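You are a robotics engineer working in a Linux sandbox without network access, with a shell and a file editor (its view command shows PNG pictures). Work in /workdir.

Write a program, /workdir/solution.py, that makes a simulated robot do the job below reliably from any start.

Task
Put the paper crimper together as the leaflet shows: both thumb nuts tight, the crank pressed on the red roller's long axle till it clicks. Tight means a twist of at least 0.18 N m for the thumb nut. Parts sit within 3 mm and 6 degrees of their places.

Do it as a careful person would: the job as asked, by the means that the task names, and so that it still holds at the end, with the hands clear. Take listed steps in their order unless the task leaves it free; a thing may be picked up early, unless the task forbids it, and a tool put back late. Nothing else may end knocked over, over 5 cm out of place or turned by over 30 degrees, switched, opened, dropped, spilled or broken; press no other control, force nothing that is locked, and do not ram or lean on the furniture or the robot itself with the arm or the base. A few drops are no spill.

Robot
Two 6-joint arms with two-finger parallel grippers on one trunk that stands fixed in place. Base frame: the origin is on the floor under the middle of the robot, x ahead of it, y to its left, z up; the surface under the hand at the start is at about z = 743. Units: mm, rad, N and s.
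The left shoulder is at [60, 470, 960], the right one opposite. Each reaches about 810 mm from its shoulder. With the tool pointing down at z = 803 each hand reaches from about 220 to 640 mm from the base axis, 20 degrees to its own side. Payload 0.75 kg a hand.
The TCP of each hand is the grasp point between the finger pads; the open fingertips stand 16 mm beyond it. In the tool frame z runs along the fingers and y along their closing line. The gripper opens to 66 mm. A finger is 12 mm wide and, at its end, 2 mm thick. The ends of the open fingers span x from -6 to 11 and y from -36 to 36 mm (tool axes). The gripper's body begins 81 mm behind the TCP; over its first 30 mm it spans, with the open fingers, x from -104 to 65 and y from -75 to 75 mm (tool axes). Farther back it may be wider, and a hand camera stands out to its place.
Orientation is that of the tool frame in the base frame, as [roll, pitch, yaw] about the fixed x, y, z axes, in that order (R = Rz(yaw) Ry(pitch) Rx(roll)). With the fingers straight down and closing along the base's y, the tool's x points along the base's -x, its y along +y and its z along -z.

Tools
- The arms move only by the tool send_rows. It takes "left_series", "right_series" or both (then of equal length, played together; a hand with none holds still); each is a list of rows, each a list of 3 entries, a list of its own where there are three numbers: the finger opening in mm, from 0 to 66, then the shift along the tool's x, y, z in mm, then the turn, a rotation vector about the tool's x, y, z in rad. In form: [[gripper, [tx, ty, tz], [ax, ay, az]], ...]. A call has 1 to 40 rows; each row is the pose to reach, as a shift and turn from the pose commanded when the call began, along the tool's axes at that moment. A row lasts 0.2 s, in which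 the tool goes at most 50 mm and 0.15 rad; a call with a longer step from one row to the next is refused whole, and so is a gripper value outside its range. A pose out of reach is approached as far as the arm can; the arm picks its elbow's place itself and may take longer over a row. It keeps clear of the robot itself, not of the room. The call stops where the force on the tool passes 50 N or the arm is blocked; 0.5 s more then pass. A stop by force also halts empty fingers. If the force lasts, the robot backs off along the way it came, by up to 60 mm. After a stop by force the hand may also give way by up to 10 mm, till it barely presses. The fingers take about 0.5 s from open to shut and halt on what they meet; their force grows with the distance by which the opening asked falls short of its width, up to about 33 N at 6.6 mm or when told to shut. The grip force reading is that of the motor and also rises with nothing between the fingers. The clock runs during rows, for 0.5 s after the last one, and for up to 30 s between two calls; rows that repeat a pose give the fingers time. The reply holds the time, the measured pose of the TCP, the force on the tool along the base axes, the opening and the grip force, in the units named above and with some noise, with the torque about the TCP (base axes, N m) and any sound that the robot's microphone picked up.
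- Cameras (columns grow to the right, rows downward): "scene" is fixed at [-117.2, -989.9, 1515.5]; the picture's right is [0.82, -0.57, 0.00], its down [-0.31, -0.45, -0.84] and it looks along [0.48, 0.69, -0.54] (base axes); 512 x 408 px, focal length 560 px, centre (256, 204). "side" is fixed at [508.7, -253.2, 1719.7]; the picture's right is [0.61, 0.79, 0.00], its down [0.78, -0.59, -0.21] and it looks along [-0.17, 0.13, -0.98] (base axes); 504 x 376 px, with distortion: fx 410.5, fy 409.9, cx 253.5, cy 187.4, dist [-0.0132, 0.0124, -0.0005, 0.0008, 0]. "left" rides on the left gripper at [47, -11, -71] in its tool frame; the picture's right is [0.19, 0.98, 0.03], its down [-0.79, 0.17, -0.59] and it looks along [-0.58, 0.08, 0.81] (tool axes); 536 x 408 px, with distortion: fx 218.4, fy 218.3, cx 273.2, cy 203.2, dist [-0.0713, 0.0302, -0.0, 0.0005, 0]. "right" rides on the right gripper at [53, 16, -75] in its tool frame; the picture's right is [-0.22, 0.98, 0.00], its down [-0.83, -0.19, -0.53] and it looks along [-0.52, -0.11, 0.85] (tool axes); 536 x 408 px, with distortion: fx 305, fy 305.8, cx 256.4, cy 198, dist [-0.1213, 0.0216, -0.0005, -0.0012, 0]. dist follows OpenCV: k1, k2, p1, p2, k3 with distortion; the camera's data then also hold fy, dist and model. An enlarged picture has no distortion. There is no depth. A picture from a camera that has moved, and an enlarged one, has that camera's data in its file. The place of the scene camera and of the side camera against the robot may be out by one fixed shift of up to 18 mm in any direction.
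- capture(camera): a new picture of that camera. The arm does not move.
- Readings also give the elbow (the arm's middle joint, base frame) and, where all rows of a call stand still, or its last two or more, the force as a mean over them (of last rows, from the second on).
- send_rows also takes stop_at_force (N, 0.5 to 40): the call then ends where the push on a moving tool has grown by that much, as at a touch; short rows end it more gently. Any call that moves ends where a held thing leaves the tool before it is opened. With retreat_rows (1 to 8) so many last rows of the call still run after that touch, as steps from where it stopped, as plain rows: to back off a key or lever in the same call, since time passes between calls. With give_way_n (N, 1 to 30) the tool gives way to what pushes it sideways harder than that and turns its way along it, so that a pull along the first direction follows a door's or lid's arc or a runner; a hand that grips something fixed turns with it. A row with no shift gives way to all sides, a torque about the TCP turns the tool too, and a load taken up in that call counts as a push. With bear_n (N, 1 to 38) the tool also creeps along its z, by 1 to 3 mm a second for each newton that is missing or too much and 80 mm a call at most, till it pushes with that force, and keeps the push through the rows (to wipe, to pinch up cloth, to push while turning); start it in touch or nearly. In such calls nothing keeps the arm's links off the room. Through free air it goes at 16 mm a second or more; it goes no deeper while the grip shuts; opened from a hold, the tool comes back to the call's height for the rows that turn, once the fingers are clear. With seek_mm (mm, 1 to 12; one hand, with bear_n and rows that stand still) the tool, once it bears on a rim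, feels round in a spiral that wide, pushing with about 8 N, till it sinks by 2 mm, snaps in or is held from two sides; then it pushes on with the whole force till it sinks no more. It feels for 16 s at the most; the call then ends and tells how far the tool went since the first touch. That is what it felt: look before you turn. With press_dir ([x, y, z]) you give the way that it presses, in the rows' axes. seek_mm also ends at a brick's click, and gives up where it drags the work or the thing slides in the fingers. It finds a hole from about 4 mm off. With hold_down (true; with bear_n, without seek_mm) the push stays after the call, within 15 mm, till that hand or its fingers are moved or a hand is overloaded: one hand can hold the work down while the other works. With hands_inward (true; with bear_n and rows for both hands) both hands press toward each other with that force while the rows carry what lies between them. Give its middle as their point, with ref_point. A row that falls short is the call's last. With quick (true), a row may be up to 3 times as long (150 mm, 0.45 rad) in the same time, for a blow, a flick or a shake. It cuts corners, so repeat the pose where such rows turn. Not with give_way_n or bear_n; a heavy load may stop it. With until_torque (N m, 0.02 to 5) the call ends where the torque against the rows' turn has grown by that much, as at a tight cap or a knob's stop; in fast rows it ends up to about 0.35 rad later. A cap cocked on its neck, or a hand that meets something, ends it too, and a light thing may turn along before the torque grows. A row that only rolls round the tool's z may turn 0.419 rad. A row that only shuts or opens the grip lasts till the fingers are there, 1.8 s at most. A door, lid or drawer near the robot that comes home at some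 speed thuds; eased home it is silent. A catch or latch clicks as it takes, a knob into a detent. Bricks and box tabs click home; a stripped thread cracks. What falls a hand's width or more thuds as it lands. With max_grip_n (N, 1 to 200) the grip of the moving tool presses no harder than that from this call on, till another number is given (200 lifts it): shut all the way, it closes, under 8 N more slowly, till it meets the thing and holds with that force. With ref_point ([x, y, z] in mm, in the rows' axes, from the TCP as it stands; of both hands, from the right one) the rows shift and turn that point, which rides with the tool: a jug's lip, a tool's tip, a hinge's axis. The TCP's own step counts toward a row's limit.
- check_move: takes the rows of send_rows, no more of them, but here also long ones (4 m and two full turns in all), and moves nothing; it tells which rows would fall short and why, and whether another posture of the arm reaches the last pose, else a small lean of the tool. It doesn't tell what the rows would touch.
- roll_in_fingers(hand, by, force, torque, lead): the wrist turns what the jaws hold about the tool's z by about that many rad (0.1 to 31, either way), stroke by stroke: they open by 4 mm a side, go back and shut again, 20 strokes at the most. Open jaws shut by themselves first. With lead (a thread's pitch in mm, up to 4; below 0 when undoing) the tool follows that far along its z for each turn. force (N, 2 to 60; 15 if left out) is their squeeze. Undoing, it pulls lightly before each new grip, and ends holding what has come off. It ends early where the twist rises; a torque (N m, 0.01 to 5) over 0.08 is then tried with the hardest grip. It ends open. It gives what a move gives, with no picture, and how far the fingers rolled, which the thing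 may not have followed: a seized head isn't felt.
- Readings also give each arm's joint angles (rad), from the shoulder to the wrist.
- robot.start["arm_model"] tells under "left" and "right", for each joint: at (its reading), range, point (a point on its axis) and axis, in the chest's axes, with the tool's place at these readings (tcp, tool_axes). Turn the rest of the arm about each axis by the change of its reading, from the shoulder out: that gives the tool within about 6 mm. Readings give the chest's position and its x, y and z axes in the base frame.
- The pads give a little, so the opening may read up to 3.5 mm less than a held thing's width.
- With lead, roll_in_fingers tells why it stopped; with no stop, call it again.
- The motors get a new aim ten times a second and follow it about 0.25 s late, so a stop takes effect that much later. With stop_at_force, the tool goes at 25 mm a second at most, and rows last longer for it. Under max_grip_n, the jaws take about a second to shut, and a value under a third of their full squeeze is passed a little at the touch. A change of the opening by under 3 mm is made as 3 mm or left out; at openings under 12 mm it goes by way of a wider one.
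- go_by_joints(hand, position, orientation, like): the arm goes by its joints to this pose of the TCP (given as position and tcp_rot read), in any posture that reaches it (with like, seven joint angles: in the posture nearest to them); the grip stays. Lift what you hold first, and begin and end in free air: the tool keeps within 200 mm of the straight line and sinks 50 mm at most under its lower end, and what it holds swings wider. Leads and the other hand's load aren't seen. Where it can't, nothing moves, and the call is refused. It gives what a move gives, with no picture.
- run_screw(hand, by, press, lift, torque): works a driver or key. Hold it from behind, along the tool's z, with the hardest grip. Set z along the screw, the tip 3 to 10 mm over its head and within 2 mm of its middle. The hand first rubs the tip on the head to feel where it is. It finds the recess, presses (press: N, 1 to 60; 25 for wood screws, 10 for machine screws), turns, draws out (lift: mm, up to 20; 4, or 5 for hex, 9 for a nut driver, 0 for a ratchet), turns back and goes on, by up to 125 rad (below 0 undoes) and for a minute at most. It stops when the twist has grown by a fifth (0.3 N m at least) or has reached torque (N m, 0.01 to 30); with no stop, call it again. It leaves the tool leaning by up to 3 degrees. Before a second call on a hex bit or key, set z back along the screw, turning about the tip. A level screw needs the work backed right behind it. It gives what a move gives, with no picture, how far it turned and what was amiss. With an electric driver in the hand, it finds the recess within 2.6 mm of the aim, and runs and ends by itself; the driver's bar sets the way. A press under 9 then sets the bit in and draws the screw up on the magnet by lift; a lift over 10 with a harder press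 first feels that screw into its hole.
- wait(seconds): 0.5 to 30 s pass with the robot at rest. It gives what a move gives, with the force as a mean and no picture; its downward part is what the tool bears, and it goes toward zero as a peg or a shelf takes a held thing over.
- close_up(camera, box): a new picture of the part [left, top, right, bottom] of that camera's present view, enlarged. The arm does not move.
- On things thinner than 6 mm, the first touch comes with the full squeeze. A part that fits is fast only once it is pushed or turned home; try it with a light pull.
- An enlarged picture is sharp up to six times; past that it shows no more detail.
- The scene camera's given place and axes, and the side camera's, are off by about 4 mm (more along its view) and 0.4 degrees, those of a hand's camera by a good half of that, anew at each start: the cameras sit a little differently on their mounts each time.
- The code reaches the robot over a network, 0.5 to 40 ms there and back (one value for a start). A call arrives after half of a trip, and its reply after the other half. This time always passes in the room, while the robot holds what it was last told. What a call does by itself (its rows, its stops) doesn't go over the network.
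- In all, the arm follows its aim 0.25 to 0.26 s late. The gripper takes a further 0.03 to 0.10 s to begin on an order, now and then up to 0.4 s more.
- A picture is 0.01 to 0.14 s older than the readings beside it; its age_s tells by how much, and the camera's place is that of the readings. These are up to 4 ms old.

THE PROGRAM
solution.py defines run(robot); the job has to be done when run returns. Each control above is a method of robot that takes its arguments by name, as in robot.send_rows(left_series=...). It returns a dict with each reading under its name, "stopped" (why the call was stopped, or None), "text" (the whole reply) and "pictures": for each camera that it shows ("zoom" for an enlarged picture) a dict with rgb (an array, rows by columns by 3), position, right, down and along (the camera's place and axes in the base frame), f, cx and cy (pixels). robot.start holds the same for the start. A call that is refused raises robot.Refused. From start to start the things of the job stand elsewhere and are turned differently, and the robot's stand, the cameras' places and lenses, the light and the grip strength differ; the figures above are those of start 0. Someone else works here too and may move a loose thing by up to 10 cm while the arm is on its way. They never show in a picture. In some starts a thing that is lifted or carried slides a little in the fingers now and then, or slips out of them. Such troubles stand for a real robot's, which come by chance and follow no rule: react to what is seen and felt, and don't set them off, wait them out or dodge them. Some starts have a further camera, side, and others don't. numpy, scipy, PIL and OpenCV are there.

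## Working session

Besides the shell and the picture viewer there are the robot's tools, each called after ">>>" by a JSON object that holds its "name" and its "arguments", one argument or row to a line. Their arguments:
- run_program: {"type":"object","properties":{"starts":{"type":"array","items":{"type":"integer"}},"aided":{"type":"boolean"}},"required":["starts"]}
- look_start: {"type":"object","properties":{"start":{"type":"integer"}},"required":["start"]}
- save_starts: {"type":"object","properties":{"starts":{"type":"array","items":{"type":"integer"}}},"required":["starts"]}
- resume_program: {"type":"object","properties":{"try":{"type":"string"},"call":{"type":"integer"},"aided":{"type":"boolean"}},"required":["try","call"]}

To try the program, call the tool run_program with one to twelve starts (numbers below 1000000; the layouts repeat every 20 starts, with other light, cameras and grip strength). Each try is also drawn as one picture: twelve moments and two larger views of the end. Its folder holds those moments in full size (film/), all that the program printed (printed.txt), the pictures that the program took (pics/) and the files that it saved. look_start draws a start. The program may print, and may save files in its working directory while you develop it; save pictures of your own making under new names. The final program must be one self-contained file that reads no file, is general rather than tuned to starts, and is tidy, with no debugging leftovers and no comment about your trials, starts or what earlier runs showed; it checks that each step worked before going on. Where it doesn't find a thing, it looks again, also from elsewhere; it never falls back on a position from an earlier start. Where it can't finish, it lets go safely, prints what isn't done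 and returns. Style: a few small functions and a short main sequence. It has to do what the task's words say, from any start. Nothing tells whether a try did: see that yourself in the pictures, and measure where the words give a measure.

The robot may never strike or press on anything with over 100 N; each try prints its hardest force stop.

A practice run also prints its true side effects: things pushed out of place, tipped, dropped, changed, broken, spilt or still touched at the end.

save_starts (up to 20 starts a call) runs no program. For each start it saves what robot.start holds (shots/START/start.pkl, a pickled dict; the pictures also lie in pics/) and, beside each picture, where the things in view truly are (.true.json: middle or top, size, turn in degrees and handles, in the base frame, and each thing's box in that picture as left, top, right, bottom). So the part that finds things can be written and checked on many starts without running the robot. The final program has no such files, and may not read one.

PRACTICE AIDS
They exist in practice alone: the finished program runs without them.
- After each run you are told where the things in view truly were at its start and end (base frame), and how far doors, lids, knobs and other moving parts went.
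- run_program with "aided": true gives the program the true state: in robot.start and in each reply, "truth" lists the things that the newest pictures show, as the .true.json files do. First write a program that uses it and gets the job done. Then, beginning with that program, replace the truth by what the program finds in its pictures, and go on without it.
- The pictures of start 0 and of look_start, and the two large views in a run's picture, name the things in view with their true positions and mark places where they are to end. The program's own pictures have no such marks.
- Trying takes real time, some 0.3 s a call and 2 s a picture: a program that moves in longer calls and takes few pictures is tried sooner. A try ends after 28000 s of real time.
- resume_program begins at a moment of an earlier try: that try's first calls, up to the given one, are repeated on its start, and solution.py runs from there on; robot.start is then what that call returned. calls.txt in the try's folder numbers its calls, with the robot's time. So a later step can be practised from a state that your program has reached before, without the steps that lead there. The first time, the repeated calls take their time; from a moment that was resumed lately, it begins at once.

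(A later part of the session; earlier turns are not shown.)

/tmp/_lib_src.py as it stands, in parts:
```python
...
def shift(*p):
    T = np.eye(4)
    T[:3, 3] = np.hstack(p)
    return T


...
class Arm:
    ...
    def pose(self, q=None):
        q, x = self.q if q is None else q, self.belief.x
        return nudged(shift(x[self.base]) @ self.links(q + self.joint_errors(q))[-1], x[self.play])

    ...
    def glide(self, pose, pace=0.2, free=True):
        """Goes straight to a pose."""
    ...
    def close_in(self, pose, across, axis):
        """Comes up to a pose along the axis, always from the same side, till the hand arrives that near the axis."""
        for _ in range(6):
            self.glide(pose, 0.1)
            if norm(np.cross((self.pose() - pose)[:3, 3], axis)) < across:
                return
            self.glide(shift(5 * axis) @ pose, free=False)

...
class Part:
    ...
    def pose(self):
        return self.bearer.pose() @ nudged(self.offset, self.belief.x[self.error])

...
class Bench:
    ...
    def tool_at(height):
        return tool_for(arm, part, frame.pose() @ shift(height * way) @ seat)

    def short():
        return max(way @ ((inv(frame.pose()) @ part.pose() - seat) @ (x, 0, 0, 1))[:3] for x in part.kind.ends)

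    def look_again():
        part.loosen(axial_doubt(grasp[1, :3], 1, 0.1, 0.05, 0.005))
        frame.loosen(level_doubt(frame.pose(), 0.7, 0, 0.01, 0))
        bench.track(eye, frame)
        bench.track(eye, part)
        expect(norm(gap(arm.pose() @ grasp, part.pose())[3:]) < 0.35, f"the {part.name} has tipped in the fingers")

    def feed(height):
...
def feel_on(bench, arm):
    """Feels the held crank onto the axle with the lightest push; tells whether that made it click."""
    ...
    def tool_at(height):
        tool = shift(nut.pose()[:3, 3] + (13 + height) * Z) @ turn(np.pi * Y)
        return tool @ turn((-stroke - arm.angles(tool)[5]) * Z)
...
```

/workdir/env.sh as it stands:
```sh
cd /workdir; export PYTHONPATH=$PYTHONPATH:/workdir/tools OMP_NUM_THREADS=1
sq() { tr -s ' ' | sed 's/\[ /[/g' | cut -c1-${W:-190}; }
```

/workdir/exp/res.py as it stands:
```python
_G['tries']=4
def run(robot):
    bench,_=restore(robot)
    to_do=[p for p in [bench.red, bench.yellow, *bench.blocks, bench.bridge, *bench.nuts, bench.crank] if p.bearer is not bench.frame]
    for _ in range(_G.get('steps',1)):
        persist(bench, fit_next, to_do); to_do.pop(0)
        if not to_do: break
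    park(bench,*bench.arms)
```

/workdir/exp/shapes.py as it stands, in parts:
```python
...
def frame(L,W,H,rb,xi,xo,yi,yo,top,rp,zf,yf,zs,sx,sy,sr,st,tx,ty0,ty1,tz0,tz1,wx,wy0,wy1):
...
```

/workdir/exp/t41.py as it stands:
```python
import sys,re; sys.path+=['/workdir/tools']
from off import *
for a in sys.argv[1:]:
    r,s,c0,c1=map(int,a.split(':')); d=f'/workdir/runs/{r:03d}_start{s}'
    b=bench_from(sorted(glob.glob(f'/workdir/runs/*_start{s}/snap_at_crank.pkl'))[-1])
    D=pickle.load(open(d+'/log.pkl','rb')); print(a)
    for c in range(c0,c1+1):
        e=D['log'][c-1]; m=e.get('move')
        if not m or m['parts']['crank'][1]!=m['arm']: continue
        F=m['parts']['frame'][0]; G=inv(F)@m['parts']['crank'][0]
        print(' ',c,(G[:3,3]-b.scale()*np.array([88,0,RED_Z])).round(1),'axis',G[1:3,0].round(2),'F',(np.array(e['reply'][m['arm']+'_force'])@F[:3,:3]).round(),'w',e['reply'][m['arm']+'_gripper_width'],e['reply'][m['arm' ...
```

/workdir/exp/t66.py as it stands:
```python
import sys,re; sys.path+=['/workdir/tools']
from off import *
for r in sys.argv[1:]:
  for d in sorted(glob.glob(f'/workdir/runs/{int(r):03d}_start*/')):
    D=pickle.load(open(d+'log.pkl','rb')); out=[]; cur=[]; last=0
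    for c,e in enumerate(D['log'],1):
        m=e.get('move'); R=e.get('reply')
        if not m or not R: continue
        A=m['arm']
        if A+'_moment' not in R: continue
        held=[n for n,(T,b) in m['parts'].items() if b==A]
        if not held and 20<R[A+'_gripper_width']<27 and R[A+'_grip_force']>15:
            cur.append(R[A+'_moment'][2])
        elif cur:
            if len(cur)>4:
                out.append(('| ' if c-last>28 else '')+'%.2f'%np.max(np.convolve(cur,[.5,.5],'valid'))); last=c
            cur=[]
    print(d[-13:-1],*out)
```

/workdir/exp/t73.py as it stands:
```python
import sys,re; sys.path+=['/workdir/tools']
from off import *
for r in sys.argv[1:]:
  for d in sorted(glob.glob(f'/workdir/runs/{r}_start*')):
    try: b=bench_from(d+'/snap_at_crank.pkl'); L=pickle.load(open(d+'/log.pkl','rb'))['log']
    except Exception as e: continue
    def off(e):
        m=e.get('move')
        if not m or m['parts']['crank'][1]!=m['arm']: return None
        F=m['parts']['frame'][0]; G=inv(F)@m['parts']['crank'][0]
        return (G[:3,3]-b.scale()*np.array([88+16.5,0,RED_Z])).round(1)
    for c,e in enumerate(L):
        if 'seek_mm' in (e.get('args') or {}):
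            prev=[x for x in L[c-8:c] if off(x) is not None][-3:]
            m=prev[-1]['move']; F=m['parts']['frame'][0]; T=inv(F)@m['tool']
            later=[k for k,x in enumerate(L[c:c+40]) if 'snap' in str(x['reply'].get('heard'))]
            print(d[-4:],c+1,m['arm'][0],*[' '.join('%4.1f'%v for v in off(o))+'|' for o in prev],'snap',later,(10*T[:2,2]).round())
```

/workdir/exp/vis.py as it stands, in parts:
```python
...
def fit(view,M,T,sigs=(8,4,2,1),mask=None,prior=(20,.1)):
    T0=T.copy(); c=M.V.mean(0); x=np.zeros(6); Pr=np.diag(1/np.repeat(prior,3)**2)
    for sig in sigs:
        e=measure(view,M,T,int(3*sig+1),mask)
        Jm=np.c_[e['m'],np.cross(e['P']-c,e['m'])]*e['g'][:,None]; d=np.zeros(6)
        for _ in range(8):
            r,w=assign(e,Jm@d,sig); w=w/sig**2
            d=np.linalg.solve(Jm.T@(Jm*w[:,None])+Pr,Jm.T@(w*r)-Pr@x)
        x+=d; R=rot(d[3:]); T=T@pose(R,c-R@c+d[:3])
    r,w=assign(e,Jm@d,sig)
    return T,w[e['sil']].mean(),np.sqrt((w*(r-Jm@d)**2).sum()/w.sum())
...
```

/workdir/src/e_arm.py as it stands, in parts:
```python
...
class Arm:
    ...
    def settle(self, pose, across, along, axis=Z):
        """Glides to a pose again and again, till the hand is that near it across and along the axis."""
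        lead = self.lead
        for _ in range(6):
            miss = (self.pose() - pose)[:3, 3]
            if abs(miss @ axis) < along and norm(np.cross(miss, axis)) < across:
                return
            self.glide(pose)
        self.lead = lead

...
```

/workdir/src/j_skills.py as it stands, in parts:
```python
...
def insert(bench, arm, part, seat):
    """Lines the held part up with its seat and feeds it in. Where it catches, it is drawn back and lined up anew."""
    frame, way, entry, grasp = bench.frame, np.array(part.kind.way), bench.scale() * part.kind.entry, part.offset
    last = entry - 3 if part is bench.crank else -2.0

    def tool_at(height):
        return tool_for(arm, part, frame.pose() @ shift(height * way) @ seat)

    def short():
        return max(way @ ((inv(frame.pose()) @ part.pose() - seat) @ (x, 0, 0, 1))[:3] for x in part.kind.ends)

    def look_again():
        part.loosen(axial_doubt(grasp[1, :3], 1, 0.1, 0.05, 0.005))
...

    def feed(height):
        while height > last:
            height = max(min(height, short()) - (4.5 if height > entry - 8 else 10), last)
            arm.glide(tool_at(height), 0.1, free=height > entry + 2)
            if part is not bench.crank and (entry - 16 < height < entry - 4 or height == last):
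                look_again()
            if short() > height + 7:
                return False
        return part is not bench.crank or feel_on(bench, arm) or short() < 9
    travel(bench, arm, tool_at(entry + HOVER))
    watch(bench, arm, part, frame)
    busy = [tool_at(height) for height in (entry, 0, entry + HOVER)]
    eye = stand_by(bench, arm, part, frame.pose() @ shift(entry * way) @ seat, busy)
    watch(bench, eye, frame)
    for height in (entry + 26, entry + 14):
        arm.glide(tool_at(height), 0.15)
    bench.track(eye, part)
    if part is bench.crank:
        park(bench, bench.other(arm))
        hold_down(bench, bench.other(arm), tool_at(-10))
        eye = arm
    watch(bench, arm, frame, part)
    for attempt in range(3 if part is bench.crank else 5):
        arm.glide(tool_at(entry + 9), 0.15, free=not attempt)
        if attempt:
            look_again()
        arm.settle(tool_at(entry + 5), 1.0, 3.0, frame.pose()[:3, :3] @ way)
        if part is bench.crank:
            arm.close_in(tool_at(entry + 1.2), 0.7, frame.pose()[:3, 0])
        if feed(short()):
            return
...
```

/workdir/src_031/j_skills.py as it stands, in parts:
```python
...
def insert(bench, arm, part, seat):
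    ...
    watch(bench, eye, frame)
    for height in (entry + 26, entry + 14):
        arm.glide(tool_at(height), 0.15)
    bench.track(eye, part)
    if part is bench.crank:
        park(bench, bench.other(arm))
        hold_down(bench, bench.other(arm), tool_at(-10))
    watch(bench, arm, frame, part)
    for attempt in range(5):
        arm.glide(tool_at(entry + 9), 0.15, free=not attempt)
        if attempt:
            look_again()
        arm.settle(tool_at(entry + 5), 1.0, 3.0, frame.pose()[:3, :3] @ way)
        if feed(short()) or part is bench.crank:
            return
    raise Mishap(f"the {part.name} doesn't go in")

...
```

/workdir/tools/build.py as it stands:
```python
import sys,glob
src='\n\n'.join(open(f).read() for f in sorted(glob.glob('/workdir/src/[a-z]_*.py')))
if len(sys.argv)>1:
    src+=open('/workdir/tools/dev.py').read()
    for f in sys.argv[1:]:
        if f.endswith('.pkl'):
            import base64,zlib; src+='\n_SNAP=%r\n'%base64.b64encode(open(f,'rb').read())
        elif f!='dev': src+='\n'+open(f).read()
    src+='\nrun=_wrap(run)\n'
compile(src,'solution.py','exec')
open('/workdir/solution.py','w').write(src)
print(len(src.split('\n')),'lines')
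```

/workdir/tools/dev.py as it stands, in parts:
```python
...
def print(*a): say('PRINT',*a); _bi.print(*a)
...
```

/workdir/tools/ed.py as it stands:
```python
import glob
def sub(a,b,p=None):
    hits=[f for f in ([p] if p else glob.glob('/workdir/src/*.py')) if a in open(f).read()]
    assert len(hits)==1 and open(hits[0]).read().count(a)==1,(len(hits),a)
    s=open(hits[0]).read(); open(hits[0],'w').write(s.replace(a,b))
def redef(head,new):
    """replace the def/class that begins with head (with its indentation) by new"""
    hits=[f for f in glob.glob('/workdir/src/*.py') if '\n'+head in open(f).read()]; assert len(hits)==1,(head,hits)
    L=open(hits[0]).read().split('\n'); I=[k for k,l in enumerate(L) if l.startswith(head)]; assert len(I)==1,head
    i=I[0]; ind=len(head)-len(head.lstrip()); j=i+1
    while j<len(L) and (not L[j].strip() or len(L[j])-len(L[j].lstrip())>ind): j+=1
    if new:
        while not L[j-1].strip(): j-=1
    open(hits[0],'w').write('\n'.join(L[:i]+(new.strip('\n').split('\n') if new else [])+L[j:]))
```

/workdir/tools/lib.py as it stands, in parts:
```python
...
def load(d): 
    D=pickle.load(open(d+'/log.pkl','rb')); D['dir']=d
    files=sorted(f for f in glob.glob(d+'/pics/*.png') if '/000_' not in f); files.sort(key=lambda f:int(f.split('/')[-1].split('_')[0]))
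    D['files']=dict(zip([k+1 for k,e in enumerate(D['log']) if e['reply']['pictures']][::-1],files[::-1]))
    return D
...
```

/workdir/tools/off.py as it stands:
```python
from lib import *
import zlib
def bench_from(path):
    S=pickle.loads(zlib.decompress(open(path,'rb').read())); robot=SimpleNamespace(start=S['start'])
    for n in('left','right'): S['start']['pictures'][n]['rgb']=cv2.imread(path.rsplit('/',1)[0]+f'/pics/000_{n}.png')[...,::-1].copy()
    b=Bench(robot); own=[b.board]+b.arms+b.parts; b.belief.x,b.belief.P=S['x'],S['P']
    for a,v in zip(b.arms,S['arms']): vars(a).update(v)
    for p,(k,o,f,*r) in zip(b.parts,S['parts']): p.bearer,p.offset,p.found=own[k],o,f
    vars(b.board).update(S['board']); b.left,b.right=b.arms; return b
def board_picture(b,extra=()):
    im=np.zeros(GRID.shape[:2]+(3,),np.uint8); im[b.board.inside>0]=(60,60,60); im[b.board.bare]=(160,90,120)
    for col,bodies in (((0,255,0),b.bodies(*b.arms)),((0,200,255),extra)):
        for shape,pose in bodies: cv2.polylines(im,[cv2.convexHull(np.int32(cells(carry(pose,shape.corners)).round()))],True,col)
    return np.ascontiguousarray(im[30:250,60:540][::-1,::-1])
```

```bash
. /workdir/env.sh; cd /workdir; sed -i 's/snap_at_crank.pkl.))\[-1\]/snap_at_crank.pkl'"'"'))[0]/' exp/t41.py; python exp/t41.py 47:1023:38:48 48:1024:60:95 | cut -c1-100; tools/ev 048 1024 | cut -c1-150
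```

```text
47:1023:38:48
  38 [16.3  1.6 -0.7] axis [-0. -0.] F [6. 1. 1.] w 15.6 32.9
  39 [20.5  0.   2.2] axis [-0.01 -0.  ] F [-6. -1. -4.] w 15.6 33.2
  40 [16.1 -1.5  0.2] axis [-0.  0.] F [5. 1. 2.] w 15.6 32.9
  41 [20.1  0.6  1.6] axis [-0. -0.] F [-8. -2. -5.] w 15.6 32.9
  42 [16.9  0.7 -0.3] axis [-0.  0.] F [6. 2. 2.] w 15.6 33.3
  43 [20.   0.4  1.6] axis [-0.01 -0.01] F [-8. -1. -5.] w 15.6 33.0
  44 [16.9 -0.4  0.2] axis [0. 0.] F [6. 1. 1.] w 15.6 33.1
  45 [13.6 -0.4 -0.4] axis [ 0. -0.] F [6. 1. 1.] w 15.6 33.0
48:1024:60:95
  62 [25.   0.5 -0.7] axis [0.01 0.  ] F [5. 4. 1.] w 16.0 32.2
  63 [21.6  0.7 -0.9] axis [0. 0.] F [5. 4. 1.] w 16.0 32.5
  64 [20.4 -0.6  0.1] axis [-0. -0.] F [ 3.  2. -2.] w 16.0 32.1
  65 [18.5 -1.  -0.7] axis [-0. -0.] F [5. 3. 2.] w 16.0 32.1
  66 [21.  -0.8  1.4] axis [-0. -0.] F [-6. -5. -4.] w 16.0 32.2
  67 [16.6 -0.6  0.8] axis [ 0. -0.] F [6. 4. 2.] w 16.0 32.1
  68 [20.5 -1.3  1.5] axis [-0. -0.] F [-6. -5. -4.] w 16.0 32.5
  69 [15.9 -0.9 -0.5] axis [-0.  0.] F [5. 4. 2.] w 16.0 32.5
  70 [20.3 -0.6  1.3] axis [ 0. -0.] F [-6. -5. -5.] w 16.0 31.6
  71 [16.6  1.1 -0.5] axis [0. 0.] F [6. 3. 1.] w 16.0 31.8
  72 [21.4 -0.9  2.8] axis [ 0. -0.] F [-6. -5. -4.] w 16.0 32.2
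  73 [18.3  1.6 -0.5] axis [-0.  0.] F [5. 3. 1.] w 16.0 32.0
  74 [20.3 -1.8  2.3] axis [ 0. -0.] F [-6. -6. -4.] w 16.0 32.1
  75 [16.  -0.2  0.7] axis [0. 0.] F [6. 4. 1.] w 16.0 31.8
  76 [19.9 -1.8  1.6] axis [ 0. -0.] F [-7. -4. -5.] w 16.0 32.2
  77 [15.4 -1.4 -0.7] axis [0. 0.] F [9. 4. 3.] w 16.0 32.3
  78 [15.4 -1.4 -0.8] axis [0. 0.] F [9. 4. 2.] w 16.0 32.2
  80 [9.9 1.3 2.1] axis [0.01 0.04] F [12.  3. -9.] w 16.0 31.7
  84 [24.3 -1.5  2.4] axis [ 0. -0.] F [-6. -5. -5.] w 16.0 32.2
  87 [22.4 -0.8  1.3] axis [ 0. -0.] F [5. 5. 2.] w 16.0 31.7
  88 [20.2  0.   0.6] axis [ 0. -0.] F [5. 3. 2.] w 16.0 32.2
  89 [17.  -0.2 -0.6] axis [-0.  0.] F [5. 4. 2.] w 16.0 32.2
  90 [14.3 -1.  -0.5] axis [-0.01  0.  ] F [10.  3.  5.] w 16.0 32.4
  94 [-0.8 -0.4 -0.2] axis [-0.    0.02] F [ 4.  3. -0.] w 16.0 31.4
[7] PLAN crank left [538.7 230.4 749.5] lean [0 -0] [0 -0] place [550 225]
[30] PLAN crank left [551.3 225.6 749.5] lean [-14 24.8] [28.5 -12.8] seat [336 64]
[80] TEXT : [-2.0, -6.4, 3.6]
[92] TEXT : [3.0, -15.5, 0.4]|heard: snap| 2 (left hand): it sank and bears again, or is held from two sides*
```

```bash
. /workdir/env.sh; cd /workdir; python - <<'E'
import sys; sys.path+=['/workdir/tools']
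from ed import *
sub('''    last = entry - 3 if part is bench.crank else -2.0
''','')
sub('''    def feed(height):
        while height > last:
            height = max(min(height, short()) - (4.5 if height > entry - 8 else 10), last)
            arm.glide(tool_at(height), 0.1, free=height > entry + 2)
            if part is not bench.crank and (entry - 16 < height < entry - 4 or height == last):
                look_again()
            if short() > height + 7:
                return False
        return part is not bench.crank or feel_on(bench, arm) or short() < 9
''','''    def lowered(height):
        while height > -2:
            height = max(min(height, short()) - (4.5 if height > entry - 8 else 10), -2)
            arm.glide(tool_at(height), 0.1, free=height > entry + 2)
            if entry - 16 < height < entry - 4 or height == -2:
                look_again()
            if short() > height + 7:
                return False
        return True

    def on_axle(insist):
        arm.close_in(tool_at(entry + 1.2), 0.85, frame.pose()[:3, 0])
        arm.glide(tool_at(entry - 3.5), 0.1, free=False)
        return (insist or short() < entry - 1.3) and (feel_on(bench, arm) or short() < 9)
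''')
sub('''    for attempt in range(3 if part is bench.crank else 5):''','''    for attempt in range(5):''')
sub('''        if part is bench.crank:
            arm.close_in(tool_at(entry + 1.2), 0.7, frame.pose()[:3, 0])
        if feed(short()):
''','''        if on_axle(attempt > 2) if part is bench.crank else lowered(short()):
''')
sub('''        for _ in range(6):
            self.glide(pose, 0.1)
            if norm(np.cross((self.pose() - pose)[:3, 3], axis)) < across:
                return
            self.glide(shift(5 * axis) @ pose, free=False)''','''        for _ in range(8):
            self.glide(pose, 0.1)
            if norm(np.cross((self.pose() - pose)[:3, 3], axis)) < across:
                return
            self.glide(shift(5 * axis) @ pose, free=False)''')
E
python tools/build.py exp/res.py runs/046_start1024/snap_at_crank.pkl
```

```text
1987 lines
```

>>> {"name": "resume_program", "arguments": {
  "try": "046_start1024",
  "call": 648
}}

```text
start 1024: the program ran to its end; ended at 1151 s after 89 calls; force stops 0; side effects: none; picture: runs/049_start1024/film.png
truly, at the start (base frame, mm): crimper frame middle [424.0, 5.0, 805.0], turned -133.0 degrees; red fluted roller middle [356.0, 230.0, 755.0], turned 7.0 degrees; yellow fluted roller middle [442.0, 241.0, 755.0], turned 0.0 degrees; bearing block middle [461.0, -88.0, 753.0], turned 12.0 degrees; bearing block middle [561.0, -2.0, 753.0], turned 61.0 degrees; top bridge middle [544.0, -208.0, 752.0], turned -89.0 degrees; thumb nut middle [445.0, -293.0, 747.0], turned -79.0 degrees; thumb nut middle [406.0, -294.0, 747.0], turned -144.0 degrees; hand crank middle [555.0, 225.0, 749.0], turned 24.0 degrees; purple project board middle [445.0, 11.0, 740.0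], turned -89.0 degrees
truly, at the end (base frame, mm): crimper frame middle [350.0, -18.0, 805.0], turned 102.0 degrees; red fluted roller middle [348.0, -9.0, 792.0], turned 12.0 degrees; yellow fluted roller middle [350.0, -18.0, 821.0], turned 12.0 degrees; bearing block middle [363.0, -80.0, 836.0], turned -78.0 degrees; bearing block middle [337.0, 44.0, 836.0], turned 102.0 degrees; top bridge middle [351.0, -17.0, 853.0], turned -78.0 degrees; thumb nut middle [374.0, -77.0, 864.0], turned 13.0 degrees; thumb nut middle [326.0, 42.0, 864.0], turned -48.0 degrees; hand crank middle [315.0, 74.0, 796.0], turned -168.0 degrees
```

```bash
. /workdir/env.sh; cd /workdir; tools/ev 049 1024 | cut -c1-150; python exp/t41.py 49:1024:60:80 | cut -c1-100; python tools/build.py dev
```

```text
[7] PLAN crank left [538.9 230.3 749.5] lean [0 -0] [0 -0] place [550 225]
[30] PLAN crank left [550.3 225.1 749.5] lean [-14.1 24.8] [28.5 -12.8] seat [336 64]
[68] TEXT : [0.3, -1.4, 0.2]|heard: snap| 2 (left hand): it sank and bears again, or is held from two sides*
49:1024:60:80
  60 [21.2  2.   0.3] axis [ 0. -0.] F [6. 4. 2.] w 16.0 31.9
  61 [20.9 -1.3 -1.3] axis [-0. -0.] F [5. 3. 3.] w 16.0 31.8
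  62 [21.  -0.4 -0.9] axis [0.   0.01] F [-4. -2. -5.] w 16.0 32.2
  63 [19.5 -0.5  1. ] axis [-0.   -0.01] F [-6. -5. -4.] w 16.0 32.4
  64 [20.8 -0.8 -0.3] axis [ 0. -0.] F [0. 1. 2.] w 16.0 32.2
  65 [17.9 -0.6 -0.2] axis [0. 0.] F [5. 4. 2.] w 16.0 32.1
  66 [12.3  0.6 -0.2] axis [0. 0.] F [6. 4. 2.] w 16.0 31.7
  70 [-1.3 -0.2 -0.2] axis [-0.    0.02] F [ 1.  1. -2.] w 16.0 32.6
1976 lines
```

>>> {"name": "run_program", "arguments": {
  "starts": [1030,1031,1032,1033,1034,1037,1038,1039,1040,1041,1043,1044]
}}

```text
start 1030: the program ran to its end; ended at 1337 s after 865 calls; force stops 0; side effects: none; picture: runs/050_start1030/film.png
truly, at the start (base frame, mm): crimper frame middle [532.0, -105.0, 805.0], turned -34.0 degrees; red fluted roller middle [433.0, 169.0, 755.0], turned -1.0 degrees; yellow fluted roller middle [520.0, 167.0, 755.0], turned -7.0 degrees; bearing block middle [482.0, -375.0, 753.0], turned 144.0 degrees; bearing block middle [370.0, -83.0, 753.0], turned -168.0 degrees; top bridge middle [539.0, -284.0, 749.0], turned 16.0 degrees; thumb nut middle [571.0, -29.0, 747.0], turned -48.0 degrees; thumb nut middle [320.0, -367.0, 747.0], turned 112.0 degrees; hand crank middle [628.0, 154.0, 749.0], turned -134.0 degrees; purple project board middle [490.0, -62.0, 740.0], turned -97.0 degrees
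truly, at the end (base frame, mm): crimper frame middle [418.0, -16.0, 805.0], turned 120.0 degrees; red fluted roller middle [414.0, -8.0, 793.0], turned 30.0 degrees; yellow fluted roller middle [418.0, -16.0, 821.0], turned -150.0 degrees; bearing block middle [386.0, 39.0, 837.0], turned -60.0 degrees; bearing block middle [450.0, -70.0, 837.0], turned -60.0 degrees; top bridge middle [418.0, -15.0, 854.0], turned 120.0 degrees; thumb nut middle [376.0, 33.0, 864.0], turned 66.0 degrees; thumb nut middle [460.0, -65.0, 864.0], turned 163.0 degrees; hand crank middle [369.0, 69.0, 776.0], turned 30.0 degrees
Trouble: the fingers missed the first block

start 1031: the program ran to its end; ended at 1162 s after 784 calls; force stops 0; side effects: none; picture: runs/050_start1031/film.png
truly, at the start (base frame, mm): crimper frame middle [541.0, -9.0, 805.0], turned -64.0 degrees; red fluted roller middle [329.0, 211.0, 754.0], turned 13.0 degrees; yellow fluted roller middle [413.0, 235.0, 754.0], turned 10.0 degrees; bearing block middle [440.0, -4.0, 752.0], turned 174.0 degrees; bearing block middle [645.0, -230.0, 752.0], turned -69.0 degrees; top bridge middle [584.0, -215.0, 749.0], turned 51.0 degrees; thumb nut middle [299.0, 55.0, 747.0], turned -62.0 degrees; thumb nut middle [363.0, -229.0, 747.0], turned 89.0 degrees; hand crank middle [499.0, 268.0, 748.0], turned 148.0 degrees; purple project board middle [452.0, 6.0, 739.0], turned -80.0 degrees; blue cloth middle [669.0, -840.0, 731.0], its own corners [[438.0, -676.0, 731.0], [505.0, -1070.0, 731.0], [899.0, -1004.0, 731.0], [833.0, -609.0, 731.0]], 100% lying open
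truly, at the end (base frame, mm): crimper frame middle [345.0, -81.0, 805.0], turned 104.0 degrees; red fluted roller middle [343.0, -73.0, 792.0], turned 13.0 degrees; yellow fluted roller middle [345.0, -82.0, 821.0], turned 14.0 degrees; bearing block middle [361.0, -144.0, 836.0], turned 104.0 degrees; bearing block middle [330.0, -20.0, 836.0], turned -76.0 degrees; top bridge middle [346.0, -81.0, 853.0], turned 104.0 degrees; thumb nut middle [319.0, -22.0, 864.0], turned -62.0 degrees; thumb nut middle [372.0, -141.0, 864.0], turned 84.0 degrees; hand crank middle [307.0, 10.0, 796.0], turned -167.0 degrees

start 1032: the program ran to its end; ended at 1102 s after 717 calls; force stops 0; side effects: none; picture: runs/050_start1032/film.png
truly, at the start (base frame, mm): crimper frame middle [320.0, -46.0, 806.0], turned 80.0 degrees; red fluted roller middle [323.0, 237.0, 755.0], turned 79.0 degrees; yellow fluted roller middle [411.0, 250.0, 755.0], turned 2.0 degrees; bearing block middle [459.0, 141.0, 753.0], turned 121.0 degrees; bearing block middle [445.0, -128.0, 753.0], turned 20.0 degrees; top bridge middle [533.0, -217.0, 752.0], turned 76.0 degrees; thumb nut middle [544.0, 64.0, 747.0], turned -54.0 degrees; thumb nut middle [516.0, -76.0, 747.0], turned -56.0 degrees; hand crank middle [518.0, 255.0, 749.0], turned -73.0 degrees; purple project board middle [420.0, 15.0, 740.0], turned -88.0 degrees; crimper leaflet middle [720.0, 137.0, 864.0], turned -84.0 degrees
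truly, at the end (base frame, mm): crimper frame middle [311.0, -22.0, 806.0], turned 110.0 degrees; red fluted roller middle [308.0, -13.0, 793.0], turned 20.0 degrees; yellow fluted roller middle [311.0, -22.0, 822.0], turned 20.0 degrees; bearing block middle [289.0, 39.0, 838.0], turned 110.0 degrees; bearing block middle [333.0, -83.0, 838.0], turned -70.0 degrees; top bridge middle [311.0, -22.0, 856.0], turned 110.0 degrees; thumb nut middle [278.0, 35.0, 866.0], turned -62.0 degrees; thumb nut middle [344.0, -79.0, 866.0], turned -51.0 degrees; hand crank middle [262.0, 66.0, 797.0], turned -160.0 degrees

start 1033: the program ran to its end; ended at 1470 s after 998 calls; force stops 0; side effects: none; picture: runs/050_start1033/film.png
truly, at the start (base frame, mm): crimper frame middle [468.0, -23.0, 810.0], turned -83.0 degrees; red fluted roller middle [351.0, 267.0, 759.0], turned 14.0 degrees; yellow fluted roller middle [437.0, 287.0, 759.0], turned 7.0 degrees; bearing block middle [445.0, 107.0, 756.0], turned 122.0 degrees; bearing block middle [378.0, -46.0, 756.0], turned 42.0 degrees; top bridge middle [570.0, -178.0, 756.0], turned 105.0 degrees; thumb nut middle [376.0, -284.0, 751.0], turned -101.0 degrees; thumb nut middle [560.0, -46.0, 751.0], turned 4.0 degrees; hand crank middle [524.0, 316.0, 753.0], turned 97.0 degrees; purple project board middle [464.0, 54.0, 743.0], turned -83.0 degrees
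truly, at the end (base frame, mm): crimper frame middle [352.0, 94.0, 810.0], turned 110.0 degrees; red fluted roller middle [349.0, 103.0, 797.0], turned 20.0 degrees; yellow fluted roller middle [352.0, 94.0, 826.0], turned 20.0 degrees; bearing block middle [330.0, 155.0, 842.0], turned 110.0 degrees; bearing block middle [374.0, 34.0, 842.0], turned -70.0 degrees; top bridge middle [352.0, 94.0, 859.0], turned 111.0 degrees; thumb nut middle [385.0, 38.0, 870.0], turned -48.0 degrees; thumb nut middle [319.0, 151.0, 870.0], turned 106.0 degrees; hand crank middle [318.0, 188.0, 780.0], turned 16.0 degrees
Trouble: the left arm stopped: stopped in row 1 (left hand): the held thing left the tool; the commanded pose is now the measured one

start 1034: the program ran to its end; ended at 1075 s after 726 calls; force stops 0; side effects: none; picture: runs/050_start1034/film.png
truly, at the start (base frame, mm): crimper frame middle [455.0, 18.0, 820.0], turned 175.0 degrees; red fluted roller middle [370.0, 292.0, 769.0], turned -175.0 degrees; yellow fluted roller middle [284.0, 267.0, 769.0], turned 129.0 degrees; bearing block middle [397.0, 182.0, 766.0], turned 142.0 degrees; bearing block middle [512.0, -239.0, 766.0], turned -111.0 degrees; top bridge middle [549.0, -149.0, 765.0], turned -80.0 degrees; thumb nut middle [318.0, 62.0, 761.0], turned 23.0 degrees; thumb nut middle [422.0, -241.0, 761.0], turned -29.0 degrees; hand crank middle [459.0, 286.0, 763.0], turned -161.0 degrees; purple project board middle [412.0, 58.0, 753.0], turned -80.0 degrees
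truly, at the end (base frame, mm): crimper frame middle [314.0, -80.0, 820.0], turned 106.0 degrees; red fluted roller middle [311.0, -71.0, 807.0], turned 15.0 degrees; yellow fluted roller middle [314.0, -81.0, 837.0], turned 16.0 degrees; bearing block middle [296.0, -17.0, 853.0], turned -74.0 degrees; bearing block middle [331.0, -143.0, 853.0], turned -74.0 degrees; top bridge middle [314.0, -80.0, 870.0], turned -74.0 degrees; thumb nut middle [285.0, -20.0, 881.0], turned 38.0 degrees; thumb nut middle [343.0, -140.0, 881.0], turned -64.0 degrees; hand crank middle [271.0, 13.0, 811.0], turned -165.0 degrees

start 1037: the program ran to its end; ended at 1038 s after 691 calls; force stops 0; side effects: none; picture: runs/050_start1037/film.png
truly, at the start (base frame, mm): crimper frame middle [430.0, 54.0, 813.0], turned -5.0 degrees; red fluted roller middle [333.0, 228.0, 764.0], turned 11.0 degrees; yellow fluted roller middle [417.0, 244.0, 764.0], turned 4.0 degrees; bearing block middle [497.0, -56.0, 761.0], turned 87.0 degrees; bearing block middle [430.0, -272.0, 761.0], turned 122.0 degrees; top bridge middle [532.0, -213.0, 761.0], turned -87.0 degrees; thumb nut middle [605.0, -228.0, 756.0], turned 73.0 degrees; thumb nut middle [578.0, 11.0, 756.0], turned -100.0 degrees; hand crank middle [527.0, 252.0, 758.0], turned 154.0 degrees; purple project board middle [436.0, 17.0, 749.0], turned -85.0 degrees
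truly, at the end (base frame, mm): crimper frame middle [346.0, -8.0, 813.0], turned 117.0 degrees; red fluted roller middle [342.0, 0.0, 801.0], turned 27.0 degrees; yellow fluted roller middle [347.0, -8.0, 829.0], turned -153.0 degrees; bearing block middle [375.0, -63.0, 844.0], turned 117.0 degrees; bearing block middle [318.0, 48.0, 844.0], turned 117.0 degrees; top bridge middle [346.0, -7.0, 861.0], turned -63.0 degrees; thumb nut middle [308.0, 43.0, 872.0], turned 80.0 degrees; thumb nut middle [385.0, -58.0, 872.0], turned -160.0 degrees; hand crank middle [304.0, 79.0, 785.0], turned 27.0 degrees

start 1038: the program ran to its end; ended at 1461 s after 926 calls; force stops 0; side effects: none; picture: runs/050_start1038/film.png
truly, at the start (base frame, mm): crimper frame middle [464.0, -39.0, 821.0], turned -88.0 degrees; red fluted roller middle [437.0, 198.0, 769.0], turned -6.0 degrees; yellow fluted roller middle [527.0, 190.0, 769.0], turned -62.0 degrees; bearing block middle [610.0, 15.0, 766.0], turned -79.0 degrees; bearing block middle [565.0, -14.0, 766.0], turned 61.0 degrees; top bridge middle [525.0, -298.0, 766.0], turned -83.0 degrees; thumb nut middle [321.0, -115.0, 761.0], turned 122.0 degrees; thumb nut middle [375.0, -24.0, 761.0], turned -30.0 degrees; hand crank middle [623.0, 183.0, 763.0], turned 125.0 degrees; purple project board middle [479.0, -45.0, 753.0], turned -102.0 degrees
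truly, at the end (base frame, mm): crimper frame middle [434.0, -148.0, 821.0], turned 123.0 degrees; red fluted roller middle [429.0, -140.0, 807.0], turned 33.0 degrees; yellow fluted roller middle [434.0, -148.0, 837.0], turned 33.0 degrees; bearing block middle [398.0, -93.0, 853.0], turned -57.0 degrees; bearing block middle [470.0, -203.0, 853.0], turned -57.0 degrees; top bridge middle [435.0, -148.0, 871.0], turned 123.0 degrees; thumb nut middle [481.0, -197.0, 882.0], turned 166.0 degrees; thumb nut middle [388.0, -100.0, 882.0], turned -109.0 degrees; hand crank middle [364.0, -72.0, 807.0], turned -147.0 degrees
Trouble: the first block isn't where it was

start 1039: the program ran to its end; ended at 1193 s after 776 calls; force stops 0; side effects: none; picture: runs/050_start1039/film.png
truly, at the start (base frame, mm): crimper frame middle [384.0, 52.0, 803.0], turned 10.0 degrees; red fluted roller middle [401.0, 299.0, 753.0], turned 170.0 degrees; yellow fluted roller middle [488.0, 293.0, 753.0], turned 43.0 degrees; bearing block middle [348.0, -102.0, 750.0], turned -77.0 degrees; bearing block middle [463.0, -12.0, 750.0], turned 42.0 degrees; top bridge middle [489.0, -171.0, 750.0], turned 81.0 degrees; thumb nut middle [537.0, -178.0, 745.0], turned 135.0 degrees; thumb nut middle [568.0, -118.0, 745.0], turned 15.0 degrees; hand crank middle [570.0, 270.0, 747.0], turned 4.0 degrees; purple project board middle [448.0, 65.0, 738.0], turned -100.0 degrees
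truly, at the end (base frame, mm): crimper frame middle [332.0, -12.0, 803.0], turned 93.0 degrees; red fluted roller middle [332.0, -3.0, 791.0], turned 3.0 degrees; yellow fluted roller middle [332.0, -12.0, 819.0], turned -177.0 degrees; bearing block middle [336.0, -75.0, 835.0], turned -87.0 degrees; bearing block middle [329.0, 52.0, 835.0], turned 93.0 degrees; top bridge middle [333.0, -11.0, 852.0], turned 93.0 degrees; thumb nut middle [318.0, 51.0, 862.0], turned -110.0 degrees; thumb nut middle [347.0, -75.0, 862.0], turned 71.0 degrees; hand crank middle [311.0, 85.0, 795.0], turned -177.0 degrees
Trouble: the right arm stopped: stopped in row 1 (right hand): the held thing left the tool; the commanded pose is now the measured one

start 1040: the program ran to its end; ended at 1288 s after 798 calls; force stops 0; side effects: none; picture: runs/050_start1040/film.png
truly, at the start (base frame, mm): crimper frame middle [386.0, -377.0, 817.0], turned 109.0 degrees; red fluted roller middle [386.0, 82.0, 767.0], turned 1.0 degrees; yellow fluted roller middle [473.0, 81.0, 766.0], turned 46.0 degrees; bearing block middle [556.0, -370.0, 764.0], turned -26.0 degrees; bearing block middle [438.0, -292.0, 764.0], turned -23.0 degrees; top bridge middle [503.0, -364.0, 764.0], turned 80.0 degrees; thumb nut middle [517.0, -86.0, 759.0], turned -68.0 degrees; thumb nut middle [536.0, -208.0, 759.0], turned 166.0 degrees; hand crank middle [559.0, 76.0, 761.0], turned 37.0 degrees; purple project board middle [446.0, -148.0, 751.0], turned -97.0 degrees; crimper leaflet middle [745.0, -142.0, 876.0], turned -99.0 degrees
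truly, at the end (base frame, mm): crimper frame middle [340.0, -115.0, 817.0], turned 92.0 degrees; red fluted roller middle [340.0, -105.0, 804.0], turned 1.0 degrees; yellow fluted roller middle [340.0, -114.0, 833.0], turned 2.0 degrees; bearing block middle [338.0, -51.0, 848.0], turned -88.0 degrees; bearing block middle [342.0, -178.0, 848.0], turned -88.0 degrees; top bridge middle [340.0, -115.0, 865.0], turned 92.0 degrees; thumb nut middle [353.0, -178.0, 876.0], turned -80.0 degrees; thumb nut middle [327.0, -52.0, 876.0], turned -142.0 degrees; hand crank middle [321.0, -17.0, 804.0], turned -179.0 degrees
Trouble: the crank isn't where it was

start 1041: the program ran to its end; ended at 1130 s after 731 calls; force stops 0; side effects: none; picture: runs/050_start1041/film.png
truly, at the start (base frame, mm): crimper frame middle [373.0, 33.0, 803.0], turned -165.0 degrees; red fluted roller middle [344.0, 256.0, 754.0], turned -104.0 degrees; yellow fluted roller middle [425.0, 278.0, 754.0], turned 8.0 degrees; bearing block middle [578.0, 14.0, 751.0], turned -130.0 degrees; bearing block middle [356.0, 146.0, 751.0], turned -97.0 degrees; top bridge middle [600.0, -127.0, 751.0], turned 128.0 degrees; thumb nut middle [490.0, -142.0, 746.0], turned -146.0 degrees; thumb nut middle [632.0, -76.0, 746.0], turned 44.0 degrees; hand crank middle [525.0, 273.0, 748.0], turned -54.0 degrees; purple project board middle [460.0, 57.0, 739.0], turned -81.0 degrees; blue cloth middle [656.0, -811.0, 732.0], its own corners [[428.0, -644.0, 732.0], [490.0, -1040.0, 732.0], [885.0, -978.0, 732.0], [823.0, -582.0, 732.0]], 100% lying open
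truly, at the end (base frame, mm): crimper frame middle [385.0, -29.0, 803.0], turned 121.0 degrees; red fluted roller middle [381.0, -22.0, 790.0], turned 31.0 degrees; yellow fluted roller middle [386.0, -29.0, 818.0], turned -149.0 degrees; bearing block middle [354.0, 23.0, 833.0], turned -59.0 degrees; bearing block middle [417.0, -82.0, 833.0], turned -59.0 degrees; top bridge middle [385.0, -29.0, 849.0], turned -59.0 degrees; thumb nut middle [426.0, -76.0, 860.0], turned -44.0 degrees; thumb nut middle [344.0, 18.0, 860.0], turned 145.0 degrees; hand crank middle [337.0, 52.0, 774.0], turned -148.0 degrees

start 1043: the program ran to its end; ended at 1222 s after 770 calls; force stops 0; side effects: none; picture: runs/050_start1043/film.png
truly, at the start (base frame, mm): crimper frame middle [362.0, 81.0, 804.0], turned 104.0 degrees; red fluted roller middle [303.0, 250.0, 755.0], turned 21.0 degrees; yellow fluted roller middle [383.0, 280.0, 755.0], turned 14.0 degrees; bearing block middle [516.0, -163.0, 752.0], turned 123.0 degrees; bearing block middle [454.0, -239.0, 752.0], turned -59.0 degrees; top bridge middle [593.0, -142.0, 752.0], turned 91.0 degrees; thumb nut middle [369.0, -182.0, 747.0], turned 125.0 degrees; thumb nut middle [490.0, -243.0, 747.0], turned 105.0 degrees; hand crank middle [487.0, 311.0, 749.0], turned -148.0 degrees; purple project board middle [440.0, 62.0, 740.0], turned -75.0 degrees
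truly, at the end (base frame, mm): crimper frame middle [356.0, -9.0, 804.0], turned 117.0 degrees; red fluted roller middle [352.0, -1.0, 791.0], turned 27.0 degrees; yellow fluted roller middle [356.0, -9.0, 819.0], turned -153.0 degrees; bearing block middle [327.0, 46.0, 835.0], turned 117.0 degrees; bearing block middle [384.0, -64.0, 835.0], turned -63.0 degrees; top bridge middle [355.0, -8.0, 851.0], turned 117.0 degrees; thumb nut middle [394.0, -59.0, 862.0], turned -161.0 degrees; thumb nut middle [317.0, 42.0, 862.0], turned -145.0 degrees; hand crank middle [298.0, 69.0, 796.0], turned -153.0 degrees
Trouble: the crank isn't where it was

start 1044: the program ran to its end; ended at 1108 s after 740 calls; force stops 0; side effects: none; picture: runs/050_start1044/film.png
truly, at the start (base frame, mm): crimper frame middle [424.0, 5.0, 805.0], turned -133.0 degrees; red fluted roller middle [356.0, 230.0, 755.0], turned 7.0 degrees; yellow fluted roller middle [442.0, 241.0, 755.0], turned 0.0 degrees; bearing block middle [461.0, -88.0, 753.0], turned 12.0 degrees; bearing block middle [561.0, -2.0, 753.0], turned 61.0 degrees; top bridge middle [544.0, -208.0, 752.0], turned -89.0 degrees; thumb nut middle [445.0, -293.0, 747.0], turned -79.0 degrees; thumb nut middle [406.0, -294.0, 747.0], turned -144.0 degrees; hand crank middle [555.0, 225.0, 749.0], turned 24.0 degrees; purple project board middle [445.0, 11.0, 740.0], turned -89.0 degrees; crimper leaflet middle [763.0, 71.0, 865.0], turned -77.0 degrees
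truly, at the end (base frame, mm): crimper frame middle [344.0, -17.0, 805.0], turned 107.0 degrees; red fluted roller middle [342.0, -9.0, 792.0], turned 17.0 degrees; yellow fluted roller middle [344.0, -18.0, 821.0], turned 17.0 degrees; bearing block middle [363.0, -77.0, 836.0], turned -73.0 degrees; bearing block middle [326.0, 43.0, 836.0], turned 107.0 degrees; top bridge middle [344.0, -17.0, 853.0], turned -73.0 degrees; thumb nut middle [374.0, -74.0, 864.0], turned 25.0 degrees; thumb nut middle [315.0, 40.0, 864.0], turned -42.0 degrees; hand crank middle [301.0, 71.0, 796.0], turned -163.0 degrees
```

```bash
. /workdir/env.sh; cd /workdir; cp -r src src_050; python exp/t66.py 050; python exp/t73.py 050; for s in 1030 1033 1038 1039 1040 1043; do echo == $s; tools/ev 050 $s | cut -c1-150 | grep -B2 -A1 -i "trouble\|thud"; done
```

```text
50_start1030 | 0.31 0.34 | 0.36 0.38 | 0.39 0.34
50_start1031 | 0.32 0.42 | 0.33 0.39 0.48 0.51
50_start1032 | 0.32 0.40 | 0.40 0.46 0.50 0.53
50_start1033 | 0.26 0.31 | 0.34 0.43 0.39 0.38
50_start1034 | 0.42 0.39 | 0.32 0.36 0.40 0.33
50_start1037 | 0.31 0.35 | 0.34 0.35 0.38 0.32
50_start1038 | 0.33 0.34 | 0.32 0.36 0.43 0.32
50_start1039 | 0.32 0.32 | 0.32 0.30 0.31 0.36
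50_start1040 | 0.31 0.39 | 0.34 0.38 0.48 0.51
50_start1041 | 0.32 0.35 | 0.33 0.40 0.42 0.37
50_start1043 | 0.38 0.39 | 0.35 0.40 0.43 0.38
50_start1044 | 0.24 0.28 0.30 | 0.28 0.36 0.32 0.33
1030 844 l  6.2  0.4  0.4|  0.9  0.3  0.1| -3.1  0.2 -0.7| snap [0] [-5.  2.]
1031 763 l  5.6 -0.2  0.1|  1.5  0.2 -0.3| -3.4 -0.3  0.2| snap [0] [-5.  2.]
1032 696 l  4.4 -0.2  0.9|  1.2 -0.5 -0.6| -3.5  0.1 -0.3| snap [0] [-5.  2.]
1033 945 l  5.0 -1.2  2.0|  2.0  0.5 -0.4| -3.1  0.3  0.0| snap [36] [-4.  2.]
1034 705 l  5.0 -0.3 -0.3|  1.7  0.1 -0.6| -2.4 -0.1  0.5| snap [0] [-5.  2.]
1037 670 l  7.8 -1.0  0.2|  1.1  0.4 -0.5| -3.2 -0.1  0.2| snap [0] [-5.  2.]
1038 905 l  7.7 -0.1 -0.6|  1.2 -0.0 -0.7| -1.7 -0.1 -0.9| snap [0] [-5. -0.]
1039 755 l  4.7 -2.1  1.9|  1.8  0.2  0.3| -3.3  0.0 -0.5| snap [0] [-5.  2.]
1040 777 l  4.4 -0.1  0.9|  1.5  0.6  0.1| -2.1  0.6 -0.3| snap [0] [-5. -0.]
1041 710 l  5.1  0.3 -0.4|  0.9 -0.8 -0.1| -2.9 -0.1 -0.4| snap [0] [-5.  2.]
1043 749 l  4.0 -0.8 -0.2|  2.6  0.8 -0.2| -3.0  0.8 -1.0| snap [0] [-5.  2.]
1044 719 l  5.6 -0.2 -0.6|  0.5  0.2 -0.2| -3.3  0.0 -0.5| snap [0] [-5.  3.]
== 1030
[277] MISSED False first block by right ['0.12/1.00', '0.19/1.00', '0.20/1.00']
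[280] PLAN first block right [361.3 -86.5 755.7] up [0 1 -0] lean [-7.3 -8] [-8.6 4.9] place [362 -325]
[293] PRINT Trouble: the fingers missed the first block
[310] PLAN first block right [360.5 -83.5 755.2] lean [-22.7 17.2] [0 28.5] seat [398 -52]
== 1033
[208] SLIDE [458 -33] 105 to [350 75] 105 11
[225] TEXT  1 (left hand): the held thing left the tool*
[227] PRINT Trouble: the left arm stopped:  1 (left hand): the held thing left the tool; the commanded pose is now the measured one
[236] MISSED False frame by left ['0.08/0.96', '0.09/0.96', '0.07/0.97']
== 1038
[282] PLAN first block left [568.9 -3.9 765.4] lean [-32.3 17.5] [18.3 31.7] place [388 75]
[286] MISSED False first block by left ['0.05/1.00', '0.06/1.00', '0.07/1.00']
[286] PRINT Trouble: the first block isn't where it was
[298] MISSED False first block by right ['0.06/1.00', '0.11/1.00', '0.07/1.00']
== 1039
[382] PLAN first nut right [563.8 -119.4 745.7] lean [-8.4 -5.1] [0 9.9] seat [361 -51]
[485] TEXT  1 (right hand): the held thing left the tool*
[487] PRINT Trouble: the right arm stopped:  1 (right hand): the held thing left the tool; the commanded pose is now the measured one
[496] MISSED False frame by right ['0.08/0.42', '0.28/0.43', '0.43/0.47']
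== 1040
[685] PLAN crank left [539.1 75.1 761.5] lean [-5.9 7.8] [0 -9.9] place [475 175]
[687] MISSED False crank by left ['0.05/1.00', '0.06/1.00', '0.05/1.00']
[687] PRINT Trouble: the crank isn't where it was
[701] MISSED False crank by left ['0.05/1.00', '0.07/1.00', '0.06/1.00']
== 1043
[649] PLAN crank left [513.5 310 750.3] lean [-15.1 24.2] [28.5 -12.8] seat [324 66]
[651] MISSED False crank by left ['0.03/1.00', '0.05/1.00', '0.05/1.00']
[651] PRINT Trouble: the crank isn't where it was
[668] MISSED False crank by left ['0.03/1.00', '0.08/1.00', '0.05/1.00']
```

```bash
. /workdir/env.sh; cd /workdir; cat > exp/t74.py <<'E'
import sys; sys.path+=['/workdir/tools']
from off import *
np.set_printoptions(suppress=True,linewidth=200,precision=1)
for a in sys.argv[1:]:
    r,s,c0,c1=map(int,a.split(':')); d=f'/workdir/runs/{r:03d}_start{s}'
    D=pickle.load(open(d+'/log.pkl','rb')); print(a)
    for c in range(c0,c1+1):
        e=D['log'][c-1]; m=e.get('move')
        if not m: continue
        A=m['arm']; R=e['reply']; T=m['tool']
        nut=min((m['parts'][n][0] for n in ('first nut','second nut')),key=lambda N:norm((N-T)[:3,3]))
        print(' ',c,A[0],'nut in tool',(inv(T)@nut)[:3,3],'F',(R[A+'_force']@T[:3,:3]).round(),'tw %.2f'%(-T[:3,2]@R[A+'_moment']),'w',R[A+'_gripper_width'],'q6 %.2f'%m['q'][5])
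E
python exp/t74.py 50:1039:470:485; tools/lg 050 1044 | grep "torque grew" | cut -c1-50
```

```text
50:1039:470:485
  470 r nut in tool [-0.2 -1.4 12.8] F [ 7. -5.  1.] tw 0.06 w 40.3 q6 -2.39
  472 r nut in tool [ 0.2  0.1 12.9] F [ 9. -8.  1.] tw -0.02 w 40.3 q6 -2.40
  473 r nut in tool [ 0.5  0.3 12.8] F [ 3. -3. -1.] tw -0.04 w 23.7 q6 -2.41
  474 r nut in tool [-0.4  4.8 12.3] F [-2. -2.  3.] tw -0.01 w 23.4 q6 2.39
  475 r nut in tool [ 0.5  2.9 12.9] F [ 0. -0.  2.] tw 0.02 w 39.5 q6 2.39
  476 r nut in tool [ 0.3  0.2 14.9] F [ 3. -3.  1.] tw 0.04 w 39.5 q6 -2.39
  478 r nut in tool [-0.5 -0.2 13.3] F [ 8. -7.  2.] tw 0.01 w 39.5 q6 -2.40
  479 r nut in tool [-0.3  0.  13.2] F [ 5. -6.  0.] tw 0.02 w 23.7 q6 -2.40
  482 r nut in tool [-2.7  6.3 12.9] F [ 1.  1. -0.] tw 0.10 w 22.1 q6 2.25
  483 r nut in tool [-3.   6.3 12.4] F [  1.  -0. -11.] tw 0.11 w 22.1 q6 2.24
  484 r nut in tool [-3.2  6.5 12.1] F [  2.   1. -11.] tw 0.25 w 21.8 q6 2.27
[439] TEXT stopped in row 20 (right hand): the tor
[455] TEXT stopped in row 2 (right hand): the torq
[586] TEXT stopped in row 19 (left hand): the torq
[628] TEXT stopped in row 2 (right hand): the torq
```

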